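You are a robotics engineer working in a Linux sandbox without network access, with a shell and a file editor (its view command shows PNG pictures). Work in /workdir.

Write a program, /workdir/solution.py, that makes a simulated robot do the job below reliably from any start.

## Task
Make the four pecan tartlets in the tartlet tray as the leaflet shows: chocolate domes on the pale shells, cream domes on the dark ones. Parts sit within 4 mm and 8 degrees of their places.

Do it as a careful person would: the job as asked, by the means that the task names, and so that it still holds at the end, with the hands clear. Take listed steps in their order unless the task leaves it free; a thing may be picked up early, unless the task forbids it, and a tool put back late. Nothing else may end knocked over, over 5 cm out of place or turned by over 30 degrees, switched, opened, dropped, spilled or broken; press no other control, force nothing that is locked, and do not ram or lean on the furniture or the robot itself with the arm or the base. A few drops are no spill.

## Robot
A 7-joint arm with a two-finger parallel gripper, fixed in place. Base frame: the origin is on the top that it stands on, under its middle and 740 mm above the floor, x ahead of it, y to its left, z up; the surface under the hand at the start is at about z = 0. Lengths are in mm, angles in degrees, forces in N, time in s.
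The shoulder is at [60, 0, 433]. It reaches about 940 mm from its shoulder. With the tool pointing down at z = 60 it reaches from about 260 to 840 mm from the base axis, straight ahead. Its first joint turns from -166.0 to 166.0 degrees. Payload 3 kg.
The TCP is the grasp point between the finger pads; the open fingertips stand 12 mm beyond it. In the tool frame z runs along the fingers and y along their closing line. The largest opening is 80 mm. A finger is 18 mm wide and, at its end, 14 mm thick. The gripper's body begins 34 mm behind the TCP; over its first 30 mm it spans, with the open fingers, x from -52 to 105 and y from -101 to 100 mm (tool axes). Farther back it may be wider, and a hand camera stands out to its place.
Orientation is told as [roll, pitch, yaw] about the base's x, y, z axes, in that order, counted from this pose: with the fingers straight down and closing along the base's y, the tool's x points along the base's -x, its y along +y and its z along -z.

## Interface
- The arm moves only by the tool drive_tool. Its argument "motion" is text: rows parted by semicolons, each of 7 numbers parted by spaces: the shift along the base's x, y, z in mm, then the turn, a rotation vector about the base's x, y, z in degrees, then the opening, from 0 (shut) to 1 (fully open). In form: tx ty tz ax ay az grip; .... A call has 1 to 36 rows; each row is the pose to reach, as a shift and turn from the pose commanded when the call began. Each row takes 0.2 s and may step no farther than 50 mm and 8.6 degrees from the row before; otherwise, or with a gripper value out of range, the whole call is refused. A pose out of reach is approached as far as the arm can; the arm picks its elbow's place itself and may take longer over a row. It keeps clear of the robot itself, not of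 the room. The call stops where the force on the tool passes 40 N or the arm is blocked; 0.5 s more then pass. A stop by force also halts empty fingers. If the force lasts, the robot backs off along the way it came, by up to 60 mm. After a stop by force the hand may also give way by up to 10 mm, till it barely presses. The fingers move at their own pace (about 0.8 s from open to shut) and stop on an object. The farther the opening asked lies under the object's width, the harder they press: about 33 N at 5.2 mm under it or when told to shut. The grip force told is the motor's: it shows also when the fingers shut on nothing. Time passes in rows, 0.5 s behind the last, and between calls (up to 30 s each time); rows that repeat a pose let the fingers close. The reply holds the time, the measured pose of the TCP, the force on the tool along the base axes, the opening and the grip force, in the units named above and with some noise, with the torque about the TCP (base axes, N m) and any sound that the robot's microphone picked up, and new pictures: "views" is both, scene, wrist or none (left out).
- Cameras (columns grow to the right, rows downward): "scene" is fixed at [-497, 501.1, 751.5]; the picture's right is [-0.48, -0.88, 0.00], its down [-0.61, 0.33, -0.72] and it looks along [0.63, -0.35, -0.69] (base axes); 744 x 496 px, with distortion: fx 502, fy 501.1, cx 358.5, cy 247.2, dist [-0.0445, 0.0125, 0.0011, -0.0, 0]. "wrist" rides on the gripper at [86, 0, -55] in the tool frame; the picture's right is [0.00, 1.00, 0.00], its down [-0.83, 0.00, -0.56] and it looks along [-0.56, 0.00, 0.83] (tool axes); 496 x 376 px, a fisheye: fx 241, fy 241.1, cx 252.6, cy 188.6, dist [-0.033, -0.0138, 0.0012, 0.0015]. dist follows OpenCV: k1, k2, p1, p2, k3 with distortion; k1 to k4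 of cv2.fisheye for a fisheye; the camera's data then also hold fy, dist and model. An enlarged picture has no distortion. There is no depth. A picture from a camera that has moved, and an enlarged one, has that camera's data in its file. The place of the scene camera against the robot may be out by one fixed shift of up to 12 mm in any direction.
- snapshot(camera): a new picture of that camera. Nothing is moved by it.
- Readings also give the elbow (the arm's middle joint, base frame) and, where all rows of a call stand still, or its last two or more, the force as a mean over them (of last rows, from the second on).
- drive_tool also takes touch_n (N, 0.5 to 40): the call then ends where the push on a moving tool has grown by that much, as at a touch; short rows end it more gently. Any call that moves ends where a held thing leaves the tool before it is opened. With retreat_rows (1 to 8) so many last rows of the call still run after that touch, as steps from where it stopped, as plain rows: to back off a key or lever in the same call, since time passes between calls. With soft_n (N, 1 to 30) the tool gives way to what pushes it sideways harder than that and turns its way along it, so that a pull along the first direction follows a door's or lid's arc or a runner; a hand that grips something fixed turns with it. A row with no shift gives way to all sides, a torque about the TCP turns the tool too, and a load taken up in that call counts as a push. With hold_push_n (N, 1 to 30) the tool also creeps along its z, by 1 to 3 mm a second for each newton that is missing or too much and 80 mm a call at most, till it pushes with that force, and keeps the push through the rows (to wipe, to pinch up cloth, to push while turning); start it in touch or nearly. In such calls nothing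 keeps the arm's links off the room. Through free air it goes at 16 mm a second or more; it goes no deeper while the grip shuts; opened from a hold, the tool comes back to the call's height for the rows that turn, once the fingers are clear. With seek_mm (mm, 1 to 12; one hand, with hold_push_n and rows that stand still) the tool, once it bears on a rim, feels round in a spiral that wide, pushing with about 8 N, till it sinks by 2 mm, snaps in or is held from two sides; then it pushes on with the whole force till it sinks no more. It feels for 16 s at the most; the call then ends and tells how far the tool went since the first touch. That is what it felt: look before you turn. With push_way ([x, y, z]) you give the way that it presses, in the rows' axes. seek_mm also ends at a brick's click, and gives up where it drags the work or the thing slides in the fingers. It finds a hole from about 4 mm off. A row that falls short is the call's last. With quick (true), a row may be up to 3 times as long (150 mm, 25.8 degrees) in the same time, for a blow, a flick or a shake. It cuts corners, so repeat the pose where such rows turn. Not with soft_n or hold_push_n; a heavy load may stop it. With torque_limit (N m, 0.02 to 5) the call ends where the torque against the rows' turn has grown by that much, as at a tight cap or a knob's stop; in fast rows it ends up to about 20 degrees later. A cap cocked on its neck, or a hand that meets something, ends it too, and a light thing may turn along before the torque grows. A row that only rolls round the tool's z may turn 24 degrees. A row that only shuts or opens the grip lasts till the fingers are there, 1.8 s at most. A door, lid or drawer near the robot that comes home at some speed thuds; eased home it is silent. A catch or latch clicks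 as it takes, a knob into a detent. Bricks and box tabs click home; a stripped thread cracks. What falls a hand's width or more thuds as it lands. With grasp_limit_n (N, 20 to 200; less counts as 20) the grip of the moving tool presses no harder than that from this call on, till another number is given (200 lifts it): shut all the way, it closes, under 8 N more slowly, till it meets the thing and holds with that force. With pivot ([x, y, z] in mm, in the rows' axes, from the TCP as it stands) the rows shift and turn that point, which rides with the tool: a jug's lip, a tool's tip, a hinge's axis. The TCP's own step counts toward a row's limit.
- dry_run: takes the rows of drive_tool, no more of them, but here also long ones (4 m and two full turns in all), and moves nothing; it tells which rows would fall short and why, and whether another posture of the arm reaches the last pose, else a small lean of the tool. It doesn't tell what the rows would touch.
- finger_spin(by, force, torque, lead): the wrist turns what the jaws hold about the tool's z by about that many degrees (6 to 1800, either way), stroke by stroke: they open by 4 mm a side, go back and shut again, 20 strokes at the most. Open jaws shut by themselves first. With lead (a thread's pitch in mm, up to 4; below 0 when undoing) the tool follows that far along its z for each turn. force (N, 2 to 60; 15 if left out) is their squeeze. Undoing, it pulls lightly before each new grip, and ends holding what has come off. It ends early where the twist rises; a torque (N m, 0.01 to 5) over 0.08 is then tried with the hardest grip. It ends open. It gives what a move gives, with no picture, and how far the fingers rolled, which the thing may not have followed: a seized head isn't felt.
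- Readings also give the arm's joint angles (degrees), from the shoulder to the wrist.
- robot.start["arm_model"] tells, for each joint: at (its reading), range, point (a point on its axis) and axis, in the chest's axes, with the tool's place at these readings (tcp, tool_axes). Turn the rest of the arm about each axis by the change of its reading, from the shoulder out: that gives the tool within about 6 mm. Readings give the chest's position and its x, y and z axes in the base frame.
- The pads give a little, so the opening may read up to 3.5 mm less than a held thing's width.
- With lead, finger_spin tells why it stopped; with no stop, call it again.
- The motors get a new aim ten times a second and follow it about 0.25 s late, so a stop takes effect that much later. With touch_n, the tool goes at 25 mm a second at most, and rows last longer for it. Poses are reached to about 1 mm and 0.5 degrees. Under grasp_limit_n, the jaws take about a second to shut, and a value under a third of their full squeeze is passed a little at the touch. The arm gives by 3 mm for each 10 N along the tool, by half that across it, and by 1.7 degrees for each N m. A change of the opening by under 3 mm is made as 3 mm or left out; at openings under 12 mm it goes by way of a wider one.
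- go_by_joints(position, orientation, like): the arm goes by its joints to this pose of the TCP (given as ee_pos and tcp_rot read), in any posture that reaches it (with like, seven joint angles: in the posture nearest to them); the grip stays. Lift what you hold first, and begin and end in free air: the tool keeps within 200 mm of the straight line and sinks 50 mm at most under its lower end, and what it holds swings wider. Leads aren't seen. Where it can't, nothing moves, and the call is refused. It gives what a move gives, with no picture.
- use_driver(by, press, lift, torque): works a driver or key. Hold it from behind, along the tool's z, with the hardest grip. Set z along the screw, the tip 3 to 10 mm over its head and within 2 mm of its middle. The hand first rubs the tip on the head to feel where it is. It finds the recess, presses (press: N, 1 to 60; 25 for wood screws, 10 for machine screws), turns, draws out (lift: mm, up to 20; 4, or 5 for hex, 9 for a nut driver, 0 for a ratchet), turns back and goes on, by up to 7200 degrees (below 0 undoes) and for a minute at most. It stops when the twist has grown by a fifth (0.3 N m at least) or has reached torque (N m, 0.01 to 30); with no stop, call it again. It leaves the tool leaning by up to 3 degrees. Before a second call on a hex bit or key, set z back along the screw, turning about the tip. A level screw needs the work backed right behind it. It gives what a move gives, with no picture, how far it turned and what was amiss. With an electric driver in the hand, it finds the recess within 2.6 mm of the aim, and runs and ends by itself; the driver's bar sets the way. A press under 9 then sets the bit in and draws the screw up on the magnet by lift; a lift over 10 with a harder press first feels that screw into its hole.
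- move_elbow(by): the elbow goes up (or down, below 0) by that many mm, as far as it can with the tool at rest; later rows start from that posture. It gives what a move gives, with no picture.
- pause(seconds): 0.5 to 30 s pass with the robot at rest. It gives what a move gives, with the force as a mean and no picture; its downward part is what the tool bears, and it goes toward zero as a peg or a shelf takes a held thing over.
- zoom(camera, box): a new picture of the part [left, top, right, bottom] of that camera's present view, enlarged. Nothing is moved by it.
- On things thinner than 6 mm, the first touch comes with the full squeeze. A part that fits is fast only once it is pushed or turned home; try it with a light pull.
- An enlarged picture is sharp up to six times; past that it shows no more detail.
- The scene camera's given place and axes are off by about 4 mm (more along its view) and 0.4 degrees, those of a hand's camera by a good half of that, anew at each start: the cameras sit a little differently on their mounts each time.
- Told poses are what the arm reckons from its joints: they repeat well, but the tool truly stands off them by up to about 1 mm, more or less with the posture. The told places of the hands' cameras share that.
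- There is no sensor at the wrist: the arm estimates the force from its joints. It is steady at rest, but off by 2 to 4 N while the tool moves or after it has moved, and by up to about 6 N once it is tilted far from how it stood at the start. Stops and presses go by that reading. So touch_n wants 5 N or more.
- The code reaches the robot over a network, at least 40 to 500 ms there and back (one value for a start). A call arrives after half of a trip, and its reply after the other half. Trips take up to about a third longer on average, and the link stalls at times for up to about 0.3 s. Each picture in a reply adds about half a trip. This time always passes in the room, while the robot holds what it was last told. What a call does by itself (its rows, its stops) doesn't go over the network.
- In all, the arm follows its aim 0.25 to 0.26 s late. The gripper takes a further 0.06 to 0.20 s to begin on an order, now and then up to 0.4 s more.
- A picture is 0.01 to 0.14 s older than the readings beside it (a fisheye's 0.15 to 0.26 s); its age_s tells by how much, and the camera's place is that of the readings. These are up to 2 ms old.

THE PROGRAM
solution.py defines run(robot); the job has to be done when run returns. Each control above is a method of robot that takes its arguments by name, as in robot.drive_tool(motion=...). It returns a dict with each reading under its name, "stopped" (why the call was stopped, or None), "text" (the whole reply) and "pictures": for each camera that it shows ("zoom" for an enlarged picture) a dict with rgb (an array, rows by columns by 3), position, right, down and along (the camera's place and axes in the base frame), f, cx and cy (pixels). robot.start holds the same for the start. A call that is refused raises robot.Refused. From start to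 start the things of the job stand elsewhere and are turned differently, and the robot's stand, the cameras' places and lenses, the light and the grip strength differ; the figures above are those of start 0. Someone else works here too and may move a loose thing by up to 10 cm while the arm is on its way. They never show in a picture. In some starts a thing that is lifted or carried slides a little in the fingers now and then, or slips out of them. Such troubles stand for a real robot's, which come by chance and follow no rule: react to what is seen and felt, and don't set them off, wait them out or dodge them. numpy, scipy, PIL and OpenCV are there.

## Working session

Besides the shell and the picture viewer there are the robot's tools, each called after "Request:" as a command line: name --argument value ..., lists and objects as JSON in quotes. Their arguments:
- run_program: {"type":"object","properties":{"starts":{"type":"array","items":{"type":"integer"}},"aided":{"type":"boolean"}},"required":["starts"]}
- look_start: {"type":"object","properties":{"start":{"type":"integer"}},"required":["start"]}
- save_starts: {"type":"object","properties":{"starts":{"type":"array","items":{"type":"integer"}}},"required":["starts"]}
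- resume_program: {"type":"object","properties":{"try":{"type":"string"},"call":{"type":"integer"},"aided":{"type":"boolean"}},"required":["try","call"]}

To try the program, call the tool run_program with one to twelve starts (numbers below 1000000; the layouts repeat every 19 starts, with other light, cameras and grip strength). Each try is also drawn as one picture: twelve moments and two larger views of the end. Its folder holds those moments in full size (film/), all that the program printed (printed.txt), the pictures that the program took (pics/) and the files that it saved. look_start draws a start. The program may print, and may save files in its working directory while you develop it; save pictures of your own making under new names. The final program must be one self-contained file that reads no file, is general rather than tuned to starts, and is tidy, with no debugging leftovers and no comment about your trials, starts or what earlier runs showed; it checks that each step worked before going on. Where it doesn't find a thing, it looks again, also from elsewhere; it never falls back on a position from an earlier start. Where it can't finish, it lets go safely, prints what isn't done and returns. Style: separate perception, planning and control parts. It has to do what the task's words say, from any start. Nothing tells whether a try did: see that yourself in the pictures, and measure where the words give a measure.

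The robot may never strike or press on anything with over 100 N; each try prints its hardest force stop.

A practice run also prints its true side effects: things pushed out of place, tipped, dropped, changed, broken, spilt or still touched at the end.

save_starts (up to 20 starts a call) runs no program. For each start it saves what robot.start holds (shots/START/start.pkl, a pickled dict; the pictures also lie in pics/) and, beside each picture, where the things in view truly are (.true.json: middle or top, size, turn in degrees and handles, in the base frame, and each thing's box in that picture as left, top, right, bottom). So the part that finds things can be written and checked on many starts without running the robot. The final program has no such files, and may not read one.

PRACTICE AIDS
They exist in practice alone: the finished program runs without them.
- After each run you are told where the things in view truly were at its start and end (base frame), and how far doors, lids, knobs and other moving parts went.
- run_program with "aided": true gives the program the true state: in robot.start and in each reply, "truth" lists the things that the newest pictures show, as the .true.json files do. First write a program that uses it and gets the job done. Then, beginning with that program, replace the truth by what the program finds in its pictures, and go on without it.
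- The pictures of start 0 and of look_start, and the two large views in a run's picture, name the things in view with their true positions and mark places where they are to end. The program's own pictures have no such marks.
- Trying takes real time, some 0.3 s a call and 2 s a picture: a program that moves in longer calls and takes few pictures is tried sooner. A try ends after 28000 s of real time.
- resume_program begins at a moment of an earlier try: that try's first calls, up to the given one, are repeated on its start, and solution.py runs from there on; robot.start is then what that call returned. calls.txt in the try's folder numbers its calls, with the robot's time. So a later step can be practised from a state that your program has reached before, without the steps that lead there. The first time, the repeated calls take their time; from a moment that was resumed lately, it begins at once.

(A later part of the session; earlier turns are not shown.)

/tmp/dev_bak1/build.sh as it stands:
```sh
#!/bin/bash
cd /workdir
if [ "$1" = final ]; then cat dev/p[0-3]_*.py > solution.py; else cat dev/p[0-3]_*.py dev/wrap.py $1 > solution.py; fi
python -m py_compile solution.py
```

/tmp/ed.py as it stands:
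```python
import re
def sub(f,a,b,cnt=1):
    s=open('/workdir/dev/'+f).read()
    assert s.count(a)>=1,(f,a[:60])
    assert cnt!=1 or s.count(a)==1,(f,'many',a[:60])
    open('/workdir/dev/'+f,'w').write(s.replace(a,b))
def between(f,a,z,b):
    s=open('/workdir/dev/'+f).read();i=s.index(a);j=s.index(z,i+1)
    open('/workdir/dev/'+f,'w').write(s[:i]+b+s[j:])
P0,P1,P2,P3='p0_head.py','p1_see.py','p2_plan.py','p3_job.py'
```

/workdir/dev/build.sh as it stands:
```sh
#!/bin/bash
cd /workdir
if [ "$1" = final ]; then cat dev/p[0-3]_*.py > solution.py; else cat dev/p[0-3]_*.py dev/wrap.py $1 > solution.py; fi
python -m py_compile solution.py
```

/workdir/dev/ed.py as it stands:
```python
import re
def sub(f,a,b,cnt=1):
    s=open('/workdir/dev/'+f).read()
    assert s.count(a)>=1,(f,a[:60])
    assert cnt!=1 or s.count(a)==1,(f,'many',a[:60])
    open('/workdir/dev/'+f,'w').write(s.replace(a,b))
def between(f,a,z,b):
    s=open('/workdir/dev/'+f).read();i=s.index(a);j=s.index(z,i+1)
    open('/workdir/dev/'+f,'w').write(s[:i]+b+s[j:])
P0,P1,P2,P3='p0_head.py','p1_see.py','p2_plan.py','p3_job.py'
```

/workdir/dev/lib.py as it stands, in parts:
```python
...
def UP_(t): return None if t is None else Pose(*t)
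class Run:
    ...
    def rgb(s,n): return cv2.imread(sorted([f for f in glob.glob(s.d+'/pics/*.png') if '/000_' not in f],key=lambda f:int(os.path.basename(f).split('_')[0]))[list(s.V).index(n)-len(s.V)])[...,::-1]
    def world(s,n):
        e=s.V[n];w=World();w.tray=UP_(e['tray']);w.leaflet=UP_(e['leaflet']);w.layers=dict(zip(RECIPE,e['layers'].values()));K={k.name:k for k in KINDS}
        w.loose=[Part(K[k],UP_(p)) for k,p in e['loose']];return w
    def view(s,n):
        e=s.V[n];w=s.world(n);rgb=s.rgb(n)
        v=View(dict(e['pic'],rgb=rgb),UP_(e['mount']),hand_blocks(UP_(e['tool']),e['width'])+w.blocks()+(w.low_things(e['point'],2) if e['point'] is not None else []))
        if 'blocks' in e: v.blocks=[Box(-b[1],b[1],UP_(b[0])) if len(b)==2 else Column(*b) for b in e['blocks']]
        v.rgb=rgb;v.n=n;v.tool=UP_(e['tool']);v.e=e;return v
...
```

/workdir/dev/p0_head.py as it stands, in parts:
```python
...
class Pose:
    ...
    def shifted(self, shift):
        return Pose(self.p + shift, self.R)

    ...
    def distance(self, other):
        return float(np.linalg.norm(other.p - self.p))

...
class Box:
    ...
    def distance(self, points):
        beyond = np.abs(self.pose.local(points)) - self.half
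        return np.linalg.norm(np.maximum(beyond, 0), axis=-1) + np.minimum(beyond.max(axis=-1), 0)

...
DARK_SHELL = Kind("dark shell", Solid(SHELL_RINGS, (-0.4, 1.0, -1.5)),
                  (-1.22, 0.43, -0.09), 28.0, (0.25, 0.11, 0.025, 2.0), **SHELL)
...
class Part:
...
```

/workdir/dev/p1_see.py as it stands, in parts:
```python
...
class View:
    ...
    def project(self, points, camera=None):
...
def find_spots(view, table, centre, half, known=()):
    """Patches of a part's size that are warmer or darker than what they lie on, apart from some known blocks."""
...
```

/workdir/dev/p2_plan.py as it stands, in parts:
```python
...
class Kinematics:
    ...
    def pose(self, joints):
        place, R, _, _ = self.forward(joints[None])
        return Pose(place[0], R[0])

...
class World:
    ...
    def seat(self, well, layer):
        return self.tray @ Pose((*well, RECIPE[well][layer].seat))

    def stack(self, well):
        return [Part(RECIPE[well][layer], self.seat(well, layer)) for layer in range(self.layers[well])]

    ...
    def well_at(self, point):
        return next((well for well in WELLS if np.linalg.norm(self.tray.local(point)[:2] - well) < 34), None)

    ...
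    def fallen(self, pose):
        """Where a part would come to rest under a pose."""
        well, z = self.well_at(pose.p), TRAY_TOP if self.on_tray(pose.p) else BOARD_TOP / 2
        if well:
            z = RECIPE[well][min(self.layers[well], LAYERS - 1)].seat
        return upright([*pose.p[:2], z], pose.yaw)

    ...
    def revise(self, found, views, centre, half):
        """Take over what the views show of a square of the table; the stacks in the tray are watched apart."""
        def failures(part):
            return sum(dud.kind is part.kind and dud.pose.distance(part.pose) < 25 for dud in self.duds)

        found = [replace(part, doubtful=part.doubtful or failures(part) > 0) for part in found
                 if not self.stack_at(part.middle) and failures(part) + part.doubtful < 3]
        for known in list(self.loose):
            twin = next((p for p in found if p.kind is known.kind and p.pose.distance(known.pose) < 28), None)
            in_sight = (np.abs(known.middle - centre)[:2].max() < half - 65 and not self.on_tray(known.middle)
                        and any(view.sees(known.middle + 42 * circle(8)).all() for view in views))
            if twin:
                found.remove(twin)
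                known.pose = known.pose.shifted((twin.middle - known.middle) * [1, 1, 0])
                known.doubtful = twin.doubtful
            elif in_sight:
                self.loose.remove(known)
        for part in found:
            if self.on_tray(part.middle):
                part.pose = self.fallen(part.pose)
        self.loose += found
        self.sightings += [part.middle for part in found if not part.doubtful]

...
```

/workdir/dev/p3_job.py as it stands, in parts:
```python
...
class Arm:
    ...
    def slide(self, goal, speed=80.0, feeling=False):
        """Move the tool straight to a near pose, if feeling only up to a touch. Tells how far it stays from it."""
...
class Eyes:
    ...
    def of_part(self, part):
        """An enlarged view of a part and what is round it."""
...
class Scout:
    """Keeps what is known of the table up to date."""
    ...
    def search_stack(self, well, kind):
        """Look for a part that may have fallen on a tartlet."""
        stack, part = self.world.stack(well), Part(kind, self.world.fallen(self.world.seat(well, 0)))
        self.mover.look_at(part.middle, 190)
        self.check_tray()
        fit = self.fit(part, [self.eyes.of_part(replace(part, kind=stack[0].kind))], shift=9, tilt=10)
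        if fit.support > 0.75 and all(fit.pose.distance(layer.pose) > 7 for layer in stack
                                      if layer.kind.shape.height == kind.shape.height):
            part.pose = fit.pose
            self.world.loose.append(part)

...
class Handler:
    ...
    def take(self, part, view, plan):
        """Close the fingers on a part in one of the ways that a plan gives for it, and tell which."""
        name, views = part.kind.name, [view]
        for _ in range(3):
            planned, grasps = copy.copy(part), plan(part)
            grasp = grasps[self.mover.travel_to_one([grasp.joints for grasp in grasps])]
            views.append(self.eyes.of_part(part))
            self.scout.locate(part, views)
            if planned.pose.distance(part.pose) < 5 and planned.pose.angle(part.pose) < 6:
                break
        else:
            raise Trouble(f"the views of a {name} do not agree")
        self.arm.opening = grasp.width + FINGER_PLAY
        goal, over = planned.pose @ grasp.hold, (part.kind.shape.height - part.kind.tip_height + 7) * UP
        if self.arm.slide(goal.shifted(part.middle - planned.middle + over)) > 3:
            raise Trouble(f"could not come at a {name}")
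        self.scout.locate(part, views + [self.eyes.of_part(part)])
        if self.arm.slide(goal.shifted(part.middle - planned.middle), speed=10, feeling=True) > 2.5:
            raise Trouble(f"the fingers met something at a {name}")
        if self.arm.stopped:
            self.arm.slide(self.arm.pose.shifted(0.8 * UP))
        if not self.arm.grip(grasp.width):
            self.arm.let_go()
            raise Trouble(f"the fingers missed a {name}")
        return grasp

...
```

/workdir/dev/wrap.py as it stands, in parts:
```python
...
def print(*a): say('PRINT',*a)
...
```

```bash
cd /workdir/dev && sed -n 1,75p ../runs/043_start48/log.txt | cut -c1-170; cat > t_48.py <<'E'
from lib import *
R=Run('043_start48')
for n in list(R.V)[:16]:
    e=R.V[n];print(n,e['stack'][-3:],len(e['loose']),[ (k[:4],np.round(p[0][:2])) for k,p in e['loose'] if 'shell' in k])
v=R.view(38)
cv2.imwrite('/tmp/a.png',cv2.resize(v.rgb[...,::-1],None,fx=2,fy=2))
print(v.project(np.array([796,-296,15.])))
for s in find_spots(v,v.e['table'],np.array([796,-296,15.]),180): print(s.place,s.misfits)
E
python t_48.py
```

```text
[19] SURVEY tray [ 437.4 -289.     0. ] -0.4 mount [0. 0. 0.] loose 16
[34] tray sup 1.00 share 0.92 [ 440.4 -288.9   -0.1] -0.4
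[34] MOUNT [2.37, 1.12, -2.58, -0.25, 0.01, -0.0]
[39] locate 1 sup 0.91/0.91 at [ 775.4 -414.5    2.9] tilt 0.4 d 0.4/0.4 err [-1.6  0.5  2.4] T 0  
[39] == grasps dark shell [ 775. -415.    0.] 101 [ -28   77   -2   53    0   26 -173] lean 22 w 57 cost 3.3
[42] locate 2 sup 0.95/1.00 at [ 775.7 -414.8    1.4] tilt 0.4 d 1.5/0.4 err [-1.3  0.2  0.9] T 0  
[44] locate 3 sup 0.97/1.00 at [ 775.8 -414.8    1.1] tilt 0.1 d 1.1/0.1 err [-1.2  0.2  0.6] T 0  
[55] GRIP True 56.4>56.3/0.9 55.8>56.1/2.4
[57] watch_load 1 sup 0.96/0.96 at [ 775.2 -415.2   41.3] tilt 0.9 d 0.7/1.0 err [-0.8 -0.3 -0.2] T 0  F2.7
[57] seatings [ 395.8 -232.6    7.5] 91 [-12  34 -16 136  -1  29 -26] cost 0.9
[64] watch_load 1 sup 0.96/0.96 at [ 396.4 -232.6   41.4] tilt 1.3 d 0.2/0.4 err [-0.8  0.5  0.9] T 0  F1.7
[65] tray sup 1.00 share 0.33 [ 441.2 -289.     0.5] -0.3
[73] tray sup 0.99 share 0.89 [ 440.9 -288.9    0.1] -0.4
[74] inspect 1 sup 1.00/1.00 at [ 397.9 -232.3    8.4] tilt 0.6 d 1.0/0.6 err [-0.   0.8  0.9] T 0  off [1.7 0.4 0.9]  dark shell (-45, 56) 
[78] locate 1 sup 0.96/0.96 at [596.4 -71.7   3.5] tilt 0.7 d 0.8/0.7 err [-0.6  0.4  3. ] T 0  
[78] == grasps pale shell [596. -72.   6.] 742 [ -7  40   0 123   0  15 -58] lean 0 w 57 cost 1.5
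[81] locate 2 sup 0.98/1.00 at [596.1 -72.    1.3] tilt 0.2 d 4.7/0.2 err [-0.9  0.   0.8] T 0  
[81] == grasps pale shell [596. -72.   0.] 731 [ -7  40   0 123   0  15 -58] lean 0 w 57 cost 1.4
[84] locate 3 sup 0.99/1.00 at [596.1 -71.9   0.9] tilt 0.9 d 0.9/0.9 err [-1.  -0.   0.4] T 0  
[86] locate 4 sup 0.99/1.00 at [595.9 -72.1   1.2] tilt 0.1 d 1.2/0.1 err [-1.1 -0.1  0.7] T 0  
[92] GRIP True 56.4>56.3/1.3
[94] watch_load 1 sup 0.82/0.82 at [595.9 -71.5  41.7] tilt 0.5 d 0.5/0.4 err [-0.1  0.5  1.2] T 0  F1.3
[94] seatings [ 395.7 -322.6    7.5] 106 [ -43   35    0  137    0    7 -103] cost 1.2
[97] watch_load 1 sup 0.95/0.95 at [ 395.7 -323.    42. ] tilt 1.3 d 0.6/0.9 err [-0.1  1.1  1.5] T 0  F1.0
[98] tray sup 0.98 share 0.52 [ 440.8 -288.2    0.3] -0.4
[106] tray sup 0.99 share 0.82 [ 440.6 -288.8    0.1] -0.4
[107] inspect 1 sup 0.96/0.96 at [ 395.8 -320.8   10. ] tilt 0.7 d 2.6/0.7 err [-1.3  1.1  2.5] T 0  off [0.3 1.6 2.5]  pale shell (-45, -34) 
[111] locate 1 sup 0.91/0.91 at [695.  -24.7   3.1] tilt 1.4 d 0.4/1.4 err [-1.2  0.2  2.6] T 0  
[111] == grasps pale shell [695. -25.   6.] 749 [  -2   49    0  102    0   27 -141] lean 0 w 57 cost 1.5
[114] locate 2 sup 0.98/1.00 at [695.1 -25.    1.1] tilt 0.3 d 4.9/0.3 err [-0.9 -0.1  0.6] T 0  
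[114] == grasps pale shell [695. -25.   0.] 749 [  -2   49    0  102    0   27 -141] lean 0 w 57 cost 1.4
[117] locate 3 sup 0.98/1.00 at [695.  -25.1   0.8] tilt 0.8 d 0.8/0.8 err [-0.9 -0.2  0.3] T 0  
[119] locate 4 sup 0.99/1.00 at [695.1 -25.2   0.9] tilt 0.5 d 0.9/0.5 err [-0.9 -0.2  0.4] T 0  
[135] GRIP True 56.4>56.1/0.9 55.6>55.7/1.1 54.1>55.0/3.5
[137] watch_load 1 sup 0.97/0.97 at [695.3 -24.4  42.5] tilt 0.5 d 0.6/0.4 err [-0.8 -0.4 -0. ] T 0  F3.6
[137] seatings [ 486.  -233.2    7.5] 105 [ -28   36    0  133    0    9 -133] cost 1.3
[140] watch_load 1 sup 0.97/0.97 at [ 485.9 -232.9   42. ] tilt 0.6 d 0.2/0.3 err [-1.1  0.2  0.5] T 0  F3.7
[141] tray sup 1.00 share 0.24 [ 440.3 -288.9    0.1] -0.4
[149] tray sup 1.00 share 0.45 [ 440.3 -289.1    0.1] -0.4
[150] inspect 1 sup 1.00/1.00 at [ 485.  -233.3    8.6] tilt 0.3 d 1.2/0.3 err [-1.   0.7  1.1] T 0  off [-0.6  0.1  1.1]  pale shell (45, 56) 
[159] tray sup 1.00 share 0.73 [ 440.6 -289.    -0.1] -0.4
[160] search_stack 1 sup 0.82/0.82 at [ 396.1 -316.9   11.8] tilt 15.2 d 6.0/15.3 
[164] locate 1 sup 0.87/0.87 at [ 396.2 -316.4    9.6] tilt 15.1 d 2.3/0.3 
[164] == grasps dark shell [ 396. -316.   10.] 0
[164] == grasps dark shell [ 396. -316.   10.] 0
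[164] == grasps dark shell [ 396. -316.   10.] 0
[164] == grasps dark shell [ 396. -316.   10.] 0
[164] PRINT found no way to take a dark shell
[168] locate 1 sup 0.90/0.90 at [ 402.6 -316.    10.6] tilt 24.1 d 6.5/17.4 
[168] == grasps dark shell [ 403. -316.   11.] 0
[168] == grasps dark shell [ 403. -316.   11.] 0
[168] == grasps dark shell [ 403. -316.   11.] 0
[168] == grasps dark shell [ 403. -316.   11.] 0
[168] PRINT found no way to take a dark shell
[172] locate 1 sup 0.75/0.75 at [ 402.9 -317.2   11.7] tilt 23.4 d 1.6/0.8 
[172] == grasps dark shell [ 403. -317.   12.] 0
[172] == grasps dark shell [ 403. -317.   12.] 0
[172] == grasps dark shell [ 403. -317.   12.] 0
[172] == grasps dark shell [ 403. -317.   12.] 0
[172] PRINT found no way to take a dark shell
[177] locate 1 sup 0.85/0.85 at [ 402.2 -316.9    9.7] tilt 23.5 d 2.1/0.3 
[177] == grasps dark shell [ 402. -317.   10.] 0
[177] == grasps dark shell [ 402. -317.   10.] 0
[177] == grasps dark shell [ 402. -317.   10.] 0
[177] == grasps dark shell [ 402. -317.   10.] 0
[177] PRINT found no way to take a dark shell
[181] locate 1 sup 0.74/0.74 at [ 398.8 -319.4    7.1] tilt 12.7 d 5.0/17.8 
[181] PRINT a dark shell is not where it was seen
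[190] tray sup 1.00 share 0.73 [ 440.9 -288.7   -0.2] -0.4
[191] search_stack 1 sup 0.82/0.82 at [ 396.1 -320.6   10. ] tilt 1.3 d 2.7/1.3 
[194] tray sup 1.00 share 0.70 [ 440.9 -289.2    0.1] -0.4
[195] search_stack 1 sup 0.95/0.95 at [ 397.9 -232.4    9.6] tilt 0.2 d 2.5/0.2 err [-0.   0.5  2.1] T 0  
[198] tray sup 1.00 share 0.33 [ 440.5 -289.1    0.3] -0.3
[199] search_stack 1 sup 0.95/0.95 at [ 485.1 -233.2   12.1] tilt 0.3 d 1.3/0.3 
[222] locate 1 sup 1.00/1.00 at [ 794.8 -295.3    6.9] tilt 1.3 d 3.9/1.3 err [-1.   0.6  0.4] T 0  
4 ['f', 'first_survey', 'wide'] 0 []
7 ['f', 'first_survey', 'wide'] 0 []
10 ['f', 'first_survey', 'wide'] 0 []
13 ['f', 'first_survey', 'wide'] 0 []
16 ['f', 'first_survey', 'wide'] 0 []
19 ['f', 'first_survey', 'wide'] 0 []
23 ['calibrate', 'of_tray', 'wide'] 16 [('pale', array([593., -75.])), ('pale', array([690., -24.])), ('dark', array([ 796., -302.])), ('dark', array([ 772., -416.]))]
26 ['calibrate', 'of_tray', 'wide'] 16 [('pale', array([593., -75.])), ('pale', array([690., -24.])), ('dark', array([ 796., -302.])), ('dark', array([ 772., -416.]))]
29 ['calibrate', 'of_tray', 'wide'] 16 [('pale', array([593., -75.])), ('pale', array([690., -24.])), ('dark', array([ 796., -302.])), ('dark', array([ 772., -416.]))]
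33 ['calibrate', 'of_tray', 'wide'] 16 [('pale', array([593., -75.])), ('pale', array([690., -24.])), ('dark', array([ 796., -302.])), ('dark', array([ 772., -416.]))]
34 ['check_tray', 'of_tray', 'wide'] 16 [('pale', array([593., -75.])), ('pale', array([690., -24.])), ('dark', array([ 796., -302.])), ('dark', array([ 772., -416.]))]
38 ['pick', 'confirm', 'wide'] 16 [('pale', array([593., -75.])), ('pale', array([690., -24.])), ('dark', array([ 796., -302.])), ('dark', array([ 772., -416.]))]
39 ['pick', 'confirm', 'of_part'] 15 [('pale', array([593., -75.])), ('pale', array([690., -24.])), ('dark', array([ 776., -414.]))]
42 ['pick', 'take', 'of_part'] 15 [('pale', array([593., -75.])), ('pale', array([690., -24.])), ('dark', array([ 775., -415.]))]
44 ['pick', 'take', 'of_part'] 15 [('pale', array([593., -75.])), ('pale', array([690., -24.])), ('dark', array([ 776., -415.]))]
57 ['pick', 'watch_load', 'of_part'] 14 [('pale', array([593., -75.])), ('pale', array([690., -24.]))]
[112.7 159.5]
[ 775.7 -414.2   15. ] [ 79.3   0.6  37.1 119.1  23.4  85.4]
[ 795.8 -290.6   15. ] [ 80.1   2.1  44.4 152.3  38.1  96.6]
```

View /tmp/a.png

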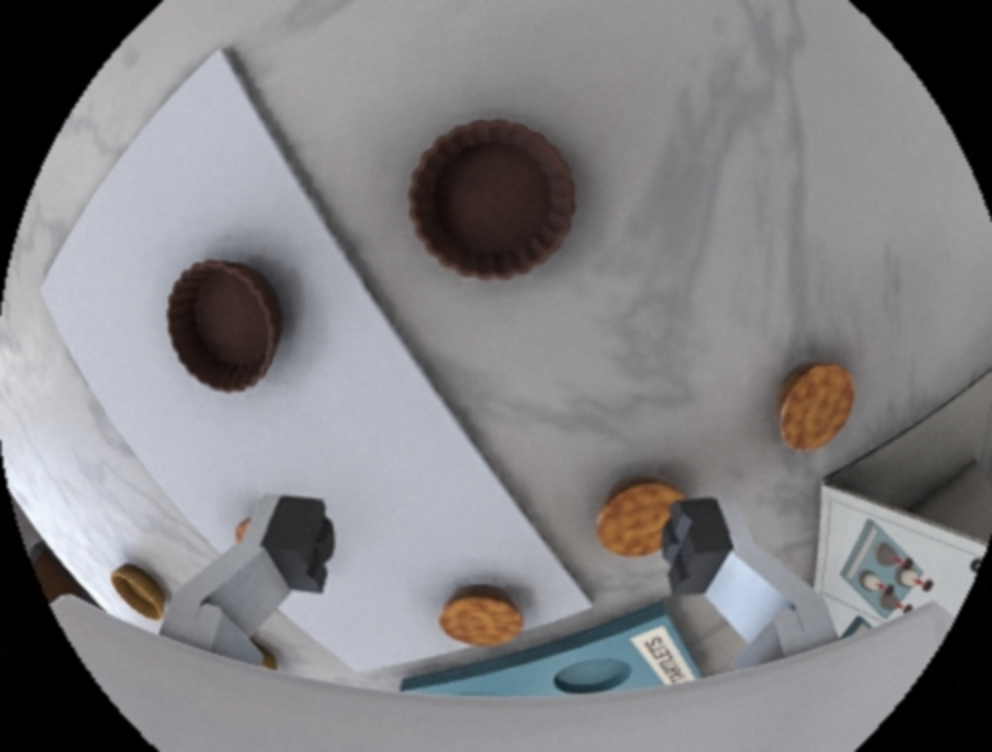

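```bash
cd /workdir/dev && python - <<'E'
from ed import *
sub(P2,"< half - 65 and","< half - 85 and")
sub(P3,'''        fit = self.fit(part, [self.eyes.of_part(replace(part, kind=stack[0].kind))], shift=9, tilt=10)
        if fit.support > 0.75 and all(fit.pose.distance(layer.pose) > 7 for layer in stack
                                      if layer.kind.shape.height == kind.shape.height):
''','''        view = self.eyes.of_part(replace(part, kind=stack[0].kind))
        fit = self.fit(part, [view], shift=9, tilt=10)
        twins = [layer for layer in stack if layer.kind.shape.height == kind.shape.height]
        if fit.support > 0.75 and all(fit.pose.distance(twin.pose) > 7 and fit.support > self.fit(twin, [view], 2, 2).support
                                      for twin in twins):
''')
sub(P3,'''        if self.arm.slide(goal.shifted(part.middle - planned.middle), speed=10, feeling=True) > 2.5:
''','''        leeway = max(2.5, part.kind.shape.height - part.kind.tip_height - 3) if len(part.setbacks) > 1 else 2.5
        if self.arm.slide(goal.shifted(part.middle - planned.middle), speed=10, feeling=True) > leeway:
''')
E
grep -n "PRINT\|STOP" ../runs/043_start4[0-7]/log.txt ../runs/043_start54/log.txt | grep -v "left the tool" | cut -c1-220 | head -30
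```

```text
../runs/043_start41/log.txt:124:[416] PRINT a chocolate dome sits 4.7 mm and 0 degrees off its place
../runs/043_start44/log.txt:131:[410] PRINT a chocolate dome sits 3.9 mm and 0 degrees off its place
../runs/043_start45/log.txt:93:[302] PRINT a filling disc slipped out of the fingers
../runs/043_start45/log.txt:193:[614] PRINT a pecan half slipped out of the fingers
../runs/043_start45/log.txt:200:[635] STOP drive_tool stopped in row 8: the force on the tool changed by as much as was asked; th [361.0, -93.8, 20.3] [2.0, -0.1, 4.1] 0.0
../runs/043_start45/log.txt:201:[635] PRINT the fingers met something at a pecan half
../runs/043_start45/log.txt:206:[651] STOP drive_tool stopped in row 9: the force on the tool changed by as much as was asked; th [360.3, -97.2, 18.5] [-0.4, 0.7, 1.5] 0.1
../runs/043_start45/log.txt:207:[651] PRINT the fingers met something at a pecan half
../runs/043_start45/log.txt:212:[667] STOP drive_tool stopped in row 11: the force on the tool changed by as much as was asked; t [361.4, -97.0, 17.9] [3.2, -0.5, 3.7] 0.0
../runs/043_start54/log.txt:134:[433] PRINT a chocolate dome sits 4.8 mm and 0 degrees off its place
../runs/043_start54/log.txt:178:[560] PRINT a cream dome sits 3.0 mm and 0 degrees off its place
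../runs/043_start54/log.txt:232:[733] PRINT a pecan half slipped out of the fingers
../runs/043_start54/log.txt:245:[768] PRINT a pecan half slipped out of the fingers
../runs/043_start54/log.txt:258:[808] PRINT a pecan half sits 3.5 mm and 0 degrees off its place
../runs/043_start54/log.txt:283:[883] PRINT a pecan half sits 3.5 mm and 1 degrees off its place
../runs/043_start54/log.txt:302:[930] PRINT a pecan half sits 3.0 mm and 0 degrees off its place
```

```bash
cd /workdir/dev && cat > t_48.py <<'E'
from lib import *
R=Run('043_start48')
for n in (160,191,195,199):
    v=R.view(n);w=R.world(n)
    s=Scout(None,None,w)
    f=[f for f in R.fits if f['views']==[n]][0]
    well=w.well_at(UP_(f['guess']).p)
    part=Part(DARK_SHELL,w.fallen(w.seat(well,0)))
    fit=s.fit(part,[v],9,10)
    print(n,well,fit.support,fit.pose.p,[(t.kind.name,s.fit(t,[v],2,2).support,fit.pose.distance(t.pose)) for t in w.stack(well)])
E
python t_48.py
```

```text
160 (-45, -34) 0.8289473684210527 [ 396.4 -317.    11.8] [('pale shell', np.float64(0.8854166666666666), 7.232917353300294)]
191 (-45, -34) 0.8333333333333334 [ 396.2 -320.4   11.5] [('pale shell', np.float64(0.875), 4.508588987974483)]
195 (-45, 56) 0.9479166666666666 [ 397.9 -232.5   11.5] [('dark shell', np.float64(0.875), 4.370053050932268)]
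199 (45, 56) 0.9479166666666666 [ 485.1 -233.2   12.1] [('pale shell', np.float64(0.9791666666666666), 4.656668433068344)]
```

```bash
cd /workdir; dev/build.sh; ls runs/043_start54; cat runs/043_start54/printed.txt | cut -c1-300 | head -30; cat dev/t_err.py
```

```text
calls.txt
film
film.png
log.pkl
log.txt
pics
printed.txt
solution.py
TRUE 1.6 1.3 1.1 1.4 | 1.6 1.3 1.1 1.4 | 1.6 1.3 1.3 1.6 | 1.8y1 - 0.7y1 2.5y1
calls 980 real 653 cpu 70 layers [4, 4, 4, 4] troubles 7
from lib import *
A=[];B=[];C=[]
for d in sorted(sum([glob.glob('/workdir/runs/%s*/log.pkl'%a) for a in sys.argv[1:]],[])):
    log=pickle.load(open(d,'rb'));TT=[e['truth'] for e in log if e['t']=='view' and e['truth']][::-1]
    if not TT: continue
    t=next(t for T in TT for t in T if t['name']=='tartlet tray');F=upright([*t['centre'][:2],0],t['yaw'])
    for w in WELLS:
        prev=None
        for L in range(4):
            k=RECIPE[w][L];c=F.apply([*w,k.seat+k.shape.height/2])
            t=next((t for T in TT[:6] for t in T if NAMES.get(t['name']) is k and np.linalg.norm(t['centre']-c)<8),None)
            if t is None: break
            e=(t['centre']-c)[:2];A.append((k.name,np.linalg.norm(e),0 if prev is None else np.linalg.norm(e-prev),*(e@F.R[:2,:2]),d.split('/')[-2],w));prev=e
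for k in KINDS:
    x=np.array([a[1:5] for a in A if a[0]==k.name],float)
    print('%-15s n %d tray rms %.2f max %.1f | parent rms %.2f max %.1f | mean'%(k.name,len(x),np.sqrt((x[:,0]**2).mean()),x[:,0].max(),np.sqrt((x[:,1]**2).mean()),x[:,1].max()),x[:,2:].mean(0).round(2).tolist())
for a in sorted(A,key=lambda a:-max(a[1:3]))[:10]: print(a[0],'%.1f %.1f'%a[1:3],*a[5:])
```

Request:
run_program --starts '[15,49,50,51,52,55,56,57]' --aided true

```text
start 15: the simulator could not run this start; take another

start 49: the program ran to its end; ended at 792 s after 605 calls; force stops 0; side effects: none; picture: runs/044_start49/film.png
truly, at the start (base frame, mm): tartlet tray middle [302.0, 135.0, 8.0], turned -97.0 degrees; plain tartlet shell middle [98.0, 446.0, 10.0], turned -25.0 degrees; pecan filling disc middle [358.0, 547.0, 13.0], turned -41.0 degrees; chocolate dome middle [359.0, -47.0, 14.0], turned -164.0 degrees; pecan half middle [215.0, -58.0, 19.0], turned -86.0 degrees; cocoa tartlet shell middle [416.0, 330.0, 10.0], turned 147.0 degrees; pecan filling disc middle [266.0, 610.0, 12.0], turned -9.0 degrees; bourbon cream dome middle [392.0, -161.0, 9.0], turned 40.0 degrees; pecan half middle [215.0, -133.0, 19.0], turned -94.0 degrees; cocoa tartlet shell middle [411.0, 430.0, 10.0], turned -126.0 degrees; pecan filling disc middle [119.0, 244.0, 8.0], turned -150.0 degrees; bourbon cream dome middle [251.0, -398.0, 9.0], turned -126.0 degrees; pecan half middle [215.0, -207.0, 19.0], turned -86.0 degrees; plain tartlet shell middle [244.0, 487.0, 16.0], turned 66.0 degrees; pecan filling disc middle [280.0, 338.0, 14.0], turned -169.0 degrees; chocolate dome middle [306.0, -191.0, 15.0], turned -1.0 degrees
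truly, at the end (base frame, mm): tartlet tray middle [302.0, 135.0, 8.0], turned -97.0 degrees; plain tartlet shell middle [352.0, 84.0, 17.0], turned 154.0 degrees; pecan filling disc middle [352.0, 85.0, 19.0], turned -151.0 degrees; chocolate dome middle [274.0, 184.0, 35.0], turned -72.0 degrees; pecan half middle [263.0, 94.0, 49.0], turned -97.0 degrees; cocoa tartlet shell middle [264.0, 95.0, 17.0], turned 94.0 degrees; pecan filling disc middle [362.0, 173.0, 19.0], turned -167.0 degrees; bourbon cream dome middle [264.0, 96.0, 35.0], turned -33.0 degrees; pecan half middle [273.0, 184.0, 49.0], turned -97.0 degrees; cocoa tartlet shell middle [362.0, 173.0, 17.0], turned -92.0 degrees; pecan filling disc middle [274.0, 183.0, 19.0], turned 172.0 degrees; bourbon cream dome middle [362.0, 173.0, 35.0], turned -136.0 degrees; pecan half middle [352.0, 84.0, 49.0], turned 84.0 degrees; plain tartlet shell middle [274.0, 183.0, 17.0], turned 27.0 degrees; pecan filling disc middle [264.0, 96.0, 19.0], turned 77.0 degrees; chocolate dome middle [351.0, 84.0, 35.0], turned 18.0 degrees
TRUE 1.1 0.5 0.8 1.3 | 1.1 1.5 0.8 2.0 | 1.1 1.2 0.3 2.0 | 18.0y1 0.5y1 0.8y0 0.5y0
calls 605 real 402 cpu 45 layers [4, 4, 4, 4] troubles 0

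start 50: the program ran to its end; ended at 787 s after 632 calls; force stops 0; side effects: none; picture: runs/044_start50/film.png
truly, at the start (base frame, mm): tartlet tray middle [272.0, 176.0, 8.0], turned -89.0 degrees; plain tartlet shell middle [254.0, 410.0, 16.0], turned 5.0 degrees; pecan filling disc middle [363.0, 462.0, 12.0], turned 167.0 degrees; chocolate dome middle [381.0, 22.0, 9.0], turned -14.0 degrees; pecan half middle [215.0, -8.0, 19.0], turned -86.0 degrees; cocoa tartlet shell middle [253.0, 324.0, 16.0], turned -97.0 degrees; pecan filling disc middle [300.0, 644.0, 14.0], turned -92.0 degrees; bourbon cream dome middle [399.0, -194.0, 9.0], turned 4.0 degrees; pecan half middle [215.0, -83.0, 19.0], turned -94.0 degrees; cocoa tartlet shell middle [22.0, 381.0, 10.0], turned 52.0 degrees; pecan filling disc middle [128.0, 252.0, 8.0], turned -93.0 degrees; bourbon cream dome middle [306.0, 2.0, 15.0], turned -104.0 degrees; pecan half middle [215.0, -157.0, 19.0], turned -86.0 degrees; plain tartlet shell middle [396.0, 323.0, 10.0], turned 174.0 degrees; pecan filling disc middle [447.0, 446.0, 8.0], turned -108.0 degrees; chocolate dome middle [242.0, -347.0, 9.0], turned 20.0 degrees
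truly, at the end (base frame, mm): tartlet tray middle [272.0, 176.0, 8.0], turned -89.0 degrees; plain tartlet shell middle [328.0, 132.0, 17.0], turned 1.0 degrees; pecan filling disc middle [239.0, 130.0, 19.0], turned 166.0 degrees; chocolate dome middle [236.0, 219.0, 35.0], turned 25.0 degrees; pecan half middle [237.0, 219.0, 49.0], turned -89.0 degrees; cocoa tartlet shell middle [238.0, 130.0, 17.0], turned 113.0 degrees; pecan filling disc middle [329.0, 131.0, 19.0], turned -1.0 degrees; bourbon cream dome middle [329.0, 221.0, 35.0], turned 170.0 degrees; pecan half middle [239.0, 129.0, 49.0], turned -89.0 degrees; cocoa tartlet shell middle [328.0, 222.0, 17.0], turned -86.0 degrees; pecan filling disc middle [237.0, 219.0, 19.0], turned -103.0 degrees; bourbon cream dome middle [239.0, 130.0, 35.0], turned -89.0 degrees; pecan half middle [327.0, 221.0, 49.0], turned 90.0 degrees; plain tartlet shell middle [237.0, 220.0, 17.0], turned -32.0 degrees; pecan filling disc middle [329.0, 221.0, 19.0], turned -58.0 degrees; chocolate dome middle [329.0, 131.0, 35.0], turned 157.0 degrees
TRUE 0.8 0.8 0.5 0.9 | 2.0 1.0 1.4 0.5 | 2.0 1.0 1.9 0.5 | 1.0y1 18.0y1 1.4y0 1.4y0
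calls 632 real 415 cpu 48 layers [4, 4, 4, 4] troubles 1

start 51: the program ran to its end; ended at 866 s after 601 calls; force stops 0; side effects: none; picture: runs/044_start51/film.png
truly, at the start (base frame, mm): tartlet tray middle [347.0, -21.0, 8.0], turned -140.0 degrees; plain tartlet shell middle [588.0, 358.0, 15.0], turned -35.0 degrees; pecan filling disc middle [718.0, 371.0, 8.0], turned -28.0 degrees; chocolate dome middle [126.0, -397.0, 12.0], turned -48.0 degrees; pecan half middle [182.0, -122.0, 19.0], turned -131.0 degrees; cocoa tartlet shell middle [534.0, 239.0, 16.0], turned -118.0 degrees; pecan filling disc middle [481.0, 69.0, 14.0], turned -81.0 degrees; bourbon cream dome middle [284.0, -165.0, 15.0], turned 90.0 degrees; pecan half middle [129.0, -175.0, 19.0], turned -139.0 degrees; cocoa tartlet shell middle [412.0, 164.0, 16.0], turned 37.0 degrees; pecan filling disc middle [588.0, 29.0, 8.0], turned 165.0 degrees; bourbon cream dome middle [290.0, -277.0, 9.0], turned 99.0 degrees; pecan half middle [76.0, -228.0, 19.0], turned -131.0 degrees; plain tartlet shell middle [708.0, 99.0, 10.0], turned 47.0 degrees; pecan filling disc middle [658.0, 237.0, 14.0], turned 133.0 degrees; chocolate dome middle [36.0, -466.0, 9.0], turned -155.0 degrees
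truly, at the end (base frame, mm): tartlet tray middle [347.0, -21.0, 8.0], turned -140.0 degrees; plain tartlet shell middle [358.0, 34.0, 17.0], turned 12.0 degrees; pecan filling disc middle [417.0, -34.0, 19.0], turned -148.0 degrees; chocolate dome middle [348.0, -92.0, 35.0], turned 151.0 degrees; pecan half middle [290.0, -24.0, 49.0], turned -140.0 degrees; cocoa tartlet shell middle [417.0, -34.0, 17.0], turned -138.0 degrees; pecan filling disc middle [290.0, -24.0, 19.0], turned 35.0 degrees; bourbon cream dome middle [290.0, -24.0, 35.0], turned 104.0 degrees; pecan half middle [348.0, -92.0, 49.0], turned -140.0 degrees; cocoa tartlet shell middle [290.0, -25.0, 17.0], turned -162.0 degrees; pecan filling disc middle [348.0, -92.0, 19.0], turned 179.0 degrees; bourbon cream dome middle [417.0, -35.0, 35.0], turned -151.0 degrees; pecan half middle [359.0, 34.0, 49.0], turned 41.0 degrees; plain tartlet shell middle [348.0, -92.0, 17.0], turned 142.0 degrees; pecan filling disc middle [359.0, 34.0, 19.0], turned -122.0 degrees; chocolate dome middle [359.0, 34.0, 35.0], turned 90.0 degrees
TRUE 1.1 1.0 1.6 1.3 | 1.1 1.0 0.6 0.7 | 0.5 1.0 0.6 0.7 | - 1.0y0 0.6y1 0.7y0
calls 601 real 427 cpu 47 layers [4, 4, 4, 4] troubles 0

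start 52: the program ran to its end; ended at 854 s after 609 calls; force stops 0; side effects: none; picture: runs/044_start52/film.png
truly, at the start (base frame, mm): tartlet tray middle [328.0, 3.0, 8.0], turned -141.0 degrees; plain tartlet shell middle [591.0, 395.0, 16.0], turned 143.0 degrees; pecan filling disc middle [646.0, 127.0, 8.0], turned -57.0 degrees; chocolate dome middle [126.0, -389.0, 13.0], turned -110.0 degrees; pecan half middle [182.0, -122.0, 19.0], turned -131.0 degrees; cocoa tartlet shell middle [535.0, -24.0, 10.0], turned 143.0 degrees; pecan filling disc middle [347.0, 351.0, 8.0], turned 113.0 degrees; bourbon cream dome middle [-45.0, -402.0, 9.0], turned -2.0 degrees; pecan half middle [129.0, -175.0, 19.0], turned -139.0 degrees; cocoa tartlet shell middle [317.0, 225.0, 13.0], turned -68.0 degrees; pecan filling disc middle [645.0, 320.0, 14.0], turned 74.0 degrees; pecan half middle [76.0, -228.0, 19.0], turned -131.0 degrees; plain tartlet shell middle [552.0, 304.0, 16.0], turned 131.0 degrees; pecan filling disc middle [525.0, 208.0, 14.0], turned 134.0 degrees; chocolate dome middle [341.0, -246.0, 9.0], turned 68.0 degrees; shell board middle [520.0, 253.0, 3.0], turned -138.0 degrees
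truly, at the end (base frame, mm): tartlet tray middle [328.0, 3.0, 8.0], turned -141.0 degrees; plain tartlet shell middle [340.0, 56.0, 17.0], turned 35.0 degrees; pecan filling disc middle [327.0, -69.0, 19.0], turned -101.0 degrees; chocolate dome middle [340.0, 56.0, 35.0], turned 101.0 degrees; pecan half middle [270.0, 0.0, 49.0], turned -141.0 degrees; cocoa tartlet shell middle [270.0, 1.0, 17.0], turned -141.0 degrees; pecan filling disc middle [341.0, 57.0, 19.0], turned -153.0 degrees; bourbon cream dome middle [398.0, -13.0, 35.0], turned -138.0 degrees; pecan half middle [327.0, -69.0, 49.0], turned -141.0 degrees; cocoa tartlet shell middle [398.0, -12.0, 17.0], turned 5.0 degrees; pecan filling disc middle [397.0, -13.0, 19.0], turned 52.0 degrees; bourbon cream dome middle [270.0, 1.0, 35.0], turned 171.0 degrees; pecan half middle [341.0, 56.0, 49.0], turned 39.0 degrees; plain tartlet shell middle [327.0, -69.0, 17.0], turned 82.0 degrees; pecan filling disc middle [271.0, 1.0, 19.0], turned -25.0 degrees; chocolate dome middle [328.0, -68.0, 35.0], turned 163.0 degrees
TRUE 0.3 1.3 2.3 1.6 | 1.5 1.3 0.9 0.6 | 0.8 0.9 2.3 1.6 | - 1.3y0 1.8y0 2.0y0
calls 609 real 422 cpu 45 layers [4, 4, 4, 4] troubles 0

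start 55: the program ran to its end; ended at 1108 s after 764 calls; force stops 0; side effects: none; picture: runs/044_start55/film.png
truly, at the start (base frame, mm): tartlet tray middle [222.0, 132.0, 8.0], turned -93.0 degrees; plain tartlet shell middle [12.0, 403.0, 10.0], turned 37.0 degrees; pecan filling disc middle [242.0, 554.0, 14.0], turned 144.0 degrees; chocolate dome middle [255.0, -17.0, 15.0], turned -44.0 degrees; pecan half middle [196.0, -52.0, 19.0], turned -82.0 degrees; cocoa tartlet shell middle [54.0, 519.0, 10.0], turned -42.0 degrees; pecan filling disc middle [368.0, 420.0, 11.0], turned -133.0 degrees; bourbon cream dome middle [399.0, -91.0, 9.0], turned 122.0 degrees; pecan half middle [201.0, -126.0, 19.0], turned -90.0 degrees; cocoa tartlet shell middle [439.0, 571.0, 10.0], turned 77.0 degrees; pecan filling disc middle [360.0, 692.0, 8.0], turned 166.0 degrees; bourbon cream dome middle [434.0, -208.0, 9.0], turned 43.0 degrees; pecan half middle [206.0, -201.0, 19.0], turned -82.0 degrees; plain tartlet shell middle [258.0, 437.0, 16.0], turned -139.0 degrees; pecan filling disc middle [357.0, 290.0, 13.0], turned -144.0 degrees; pecan half middle [211.0, -275.0, 19.0], turned -90.0 degrees
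truly, at the end (base frame, mm): tartlet tray middle [222.0, 132.0, 8.0], turned -93.0 degrees; plain tartlet shell middle [276.0, 84.0, 17.0], turned -124.0 degrees; pecan filling disc middle [275.0, 85.0, 19.0], turned -40.0 degrees; chocolate dome middle [189.0, 179.0, 35.0], turned -40.0 degrees; pecan half middle [186.0, 89.0, 49.0], turned -93.0 degrees; cocoa tartlet shell middle [185.0, 90.0, 17.0], turned -134.0 degrees; pecan filling disc middle [190.0, 179.0, 19.0], turned -118.0 degrees; bourbon cream dome middle [186.0, 89.0, 35.0], turned -125.0 degrees; pecan half middle [189.0, 180.0, 49.0], turned -92.0 degrees; cocoa tartlet shell middle [280.0, 176.0, 17.0], turned 104.0 degrees; pecan filling disc middle [280.0, 176.0, 19.0], turned -56.0 degrees; bourbon cream dome middle [281.0, 177.0, 35.0], turned -108.0 degrees; pecan half middle [275.0, 84.0, 49.0], turned -93.0 degrees; plain tartlet shell middle [189.0, 179.0, 17.0], turned 179.0 degrees; pecan filling disc middle [186.0, 90.0, 19.0], turned 35.0 degrees; chocolate dome middle [275.0, 84.0, 35.0], turned 18.0 degrees
TRUE 2.0 0.5 1.4 1.3 | 2.0 1.0 0.5 1.2 | 3.1 0.6 1.4 0.3 | - 0.6y0 1.9y0 0.3y0
calls 764 real 516 cpu 53 layers [4, 4, 4, 4] troubles 2

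start 56: the program ran to its end; ended at 744 s after 626 calls; force stops 0; side effects: none; picture: runs/044_start56/film.png
truly, at the start (base frame, mm): tartlet tray middle [363.0, -52.0, 8.0], turned -134.0 degrees; plain tartlet shell middle [627.0, 40.0, 10.0], turned -175.0 degrees; pecan filling disc middle [705.0, 402.0, 8.0], turned -162.0 degrees; chocolate dome middle [251.0, -266.0, 13.0], turned 1.0 degrees; pecan half middle [182.0, -122.0, 19.0], turned -131.0 degrees; cocoa tartlet shell middle [395.0, 314.0, 10.0], turned 81.0 degrees; pecan filling disc middle [711.0, 207.0, 13.0], turned 1.0 degrees; bourbon cream dome middle [209.0, -354.0, 9.0], turned -88.0 degrees; pecan half middle [129.0, -175.0, 19.0], turned -139.0 degrees; cocoa tartlet shell middle [269.0, 86.0, 10.0], turned -16.0 degrees; pecan filling disc middle [510.0, 202.0, 14.0], turned 25.0 degrees; pecan half middle [76.0, -228.0, 19.0], turned -131.0 degrees; plain tartlet shell middle [604.0, 345.0, 16.0], turned 149.0 degrees; pecan filling disc middle [551.0, -14.0, 8.0], turned 22.0 degrees; chocolate dome middle [69.0, -339.0, 15.0], turned 163.0 degrees; leaflet middle [504.0, -310.0, 133.0], turned -143.0 degrees
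truly, at the end (base frame, mm): tartlet tray middle [363.0, -52.0, 8.0], turned -134.0 degrees; plain tartlet shell middle [370.0, 4.0, 17.0], turned -122.0 degrees; pecan filling disc middle [435.0, -58.0, 19.0], turned 91.0 degrees; chocolate dome middle [369.0, 4.0, 35.0], turned 179.0 degrees; pecan half middle [308.0, -60.0, 49.0], turned -134.0 degrees; cocoa tartlet shell middle [435.0, -58.0, 17.0], turned 76.0 degrees; pecan filling disc middle [372.0, -122.0, 19.0], turned -145.0 degrees; bourbon cream dome middle [309.0, -61.0, 35.0], turned 76.0 degrees; pecan half middle [368.0, 5.0, 49.0], turned -134.0 degrees; cocoa tartlet shell middle [308.0, -62.0, 17.0], turned -34.0 degrees; pecan filling disc middle [369.0, 4.0, 19.0], turned 38.0 degrees; bourbon cream dome middle [435.0, -58.0, 35.0], turned 72.0 degrees; pecan half middle [372.0, -123.0, 49.0], turned -134.0 degrees; plain tartlet shell middle [373.0, -123.0, 17.0], turned -175.0 degrees; pecan filling disc middle [308.0, -62.0, 19.0], turned -123.0 degrees; chocolate dome middle [372.0, -124.0, 35.0], turned -31.0 degrees
TRUE 0.7 1.0 0.2 1.4 | 0.7 1.3 0.8 1.4 | 0.7 0.7 0.8 1.7 | - 0.3y0 2.1y0 1.0y0
calls 626 real 399 cpu 48 layers [4, 4, 4, 4] troubles 0

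start 57: the program ran to its end; ended at 745 s after 600 calls; force stops 0; side effects: none; picture: runs/044_start57/film.png
truly, at the start (base frame, mm): tartlet tray middle [256.0, 146.0, 8.0], turned -51.0 degrees; chocolate dome middle [381.0, -283.0, 9.0], turned -136.0 degrees; pecan half middle [319.0, -69.0, 19.0], turned -39.0 degrees; cocoa tartlet shell middle [153.0, 541.0, 10.0], turned 39.0 degrees; bourbon cream dome middle [496.0, 91.0, 9.0], turned -2.0 degrees; pecan half middle [374.0, -120.0, 19.0], turned -47.0 degrees; cocoa tartlet shell middle [227.0, 342.0, 10.0], turned 117.0 degrees; bourbon cream dome middle [608.0, -165.0, 15.0], turned 64.0 degrees; pecan half middle [429.0, -171.0, 19.0], turned -39.0 degrees; plain tartlet shell middle [89.0, 479.0, 10.0], turned 74.0 degrees; chocolate dome middle [449.0, -37.0, 15.0], turned -144.0 degrees; pecan half middle [483.0, -221.0, 19.0], turned -47.0 degrees; garnish board middle [432.0, -112.0, 7.0], turned -43.0 degrees
truly, at the end (base frame, mm): tartlet tray middle [256.0, 146.0, 8.0], turned -51.0 degrees; plain tartlet shell middle [327.0, 146.0, 17.0], turned -146.0 degrees; pecan filling disc middle [257.0, 90.0, 19.0], turned 151.0 degrees; chocolate dome middle [327.0, 148.0, 35.0], turned -69.0 degrees; pecan half middle [200.0, 160.0, 49.0], turned -52.0 degrees; cocoa tartlet shell middle [271.0, 217.0, 17.0], turned 57.0 degrees; pecan filling disc middle [271.0, 218.0, 19.0], turned 0.0 degrees; bourbon cream dome middle [256.0, 91.0, 35.0], turned 131.0 degrees; pecan half middle [256.0, 91.0, 49.0], turned -52.0 degrees; cocoa tartlet shell middle [256.0, 89.0, 17.0], turned -8.0 degrees; pecan filling disc middle [326.0, 147.0, 19.0], turned 49.0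 degrees; bourbon cream dome middle [272.0, 217.0, 35.0], turned -100.0 degrees; pecan half middle [272.0, 216.0, 49.0], turned -51.0 degrees; plain tartlet shell middle [201.0, 159.0, 17.0], turned -138.0 degrees; pecan filling disc middle [200.0, 161.0, 19.0], turned 62.0 degrees; chocolate dome middle [200.0, 160.0, 35.0], turned -19.0 degrees
TRUE 0.8 0.9 0.6 2.0 | 1.8 2.0 1.9 1.0 | 1.1 1.9 1.3 2.3 | 0.8y0 18.0y0 1.3y1 2.3y1
calls 600 real 401 cpu 46 layers [4, 4, 4, 4] troubles 0
```

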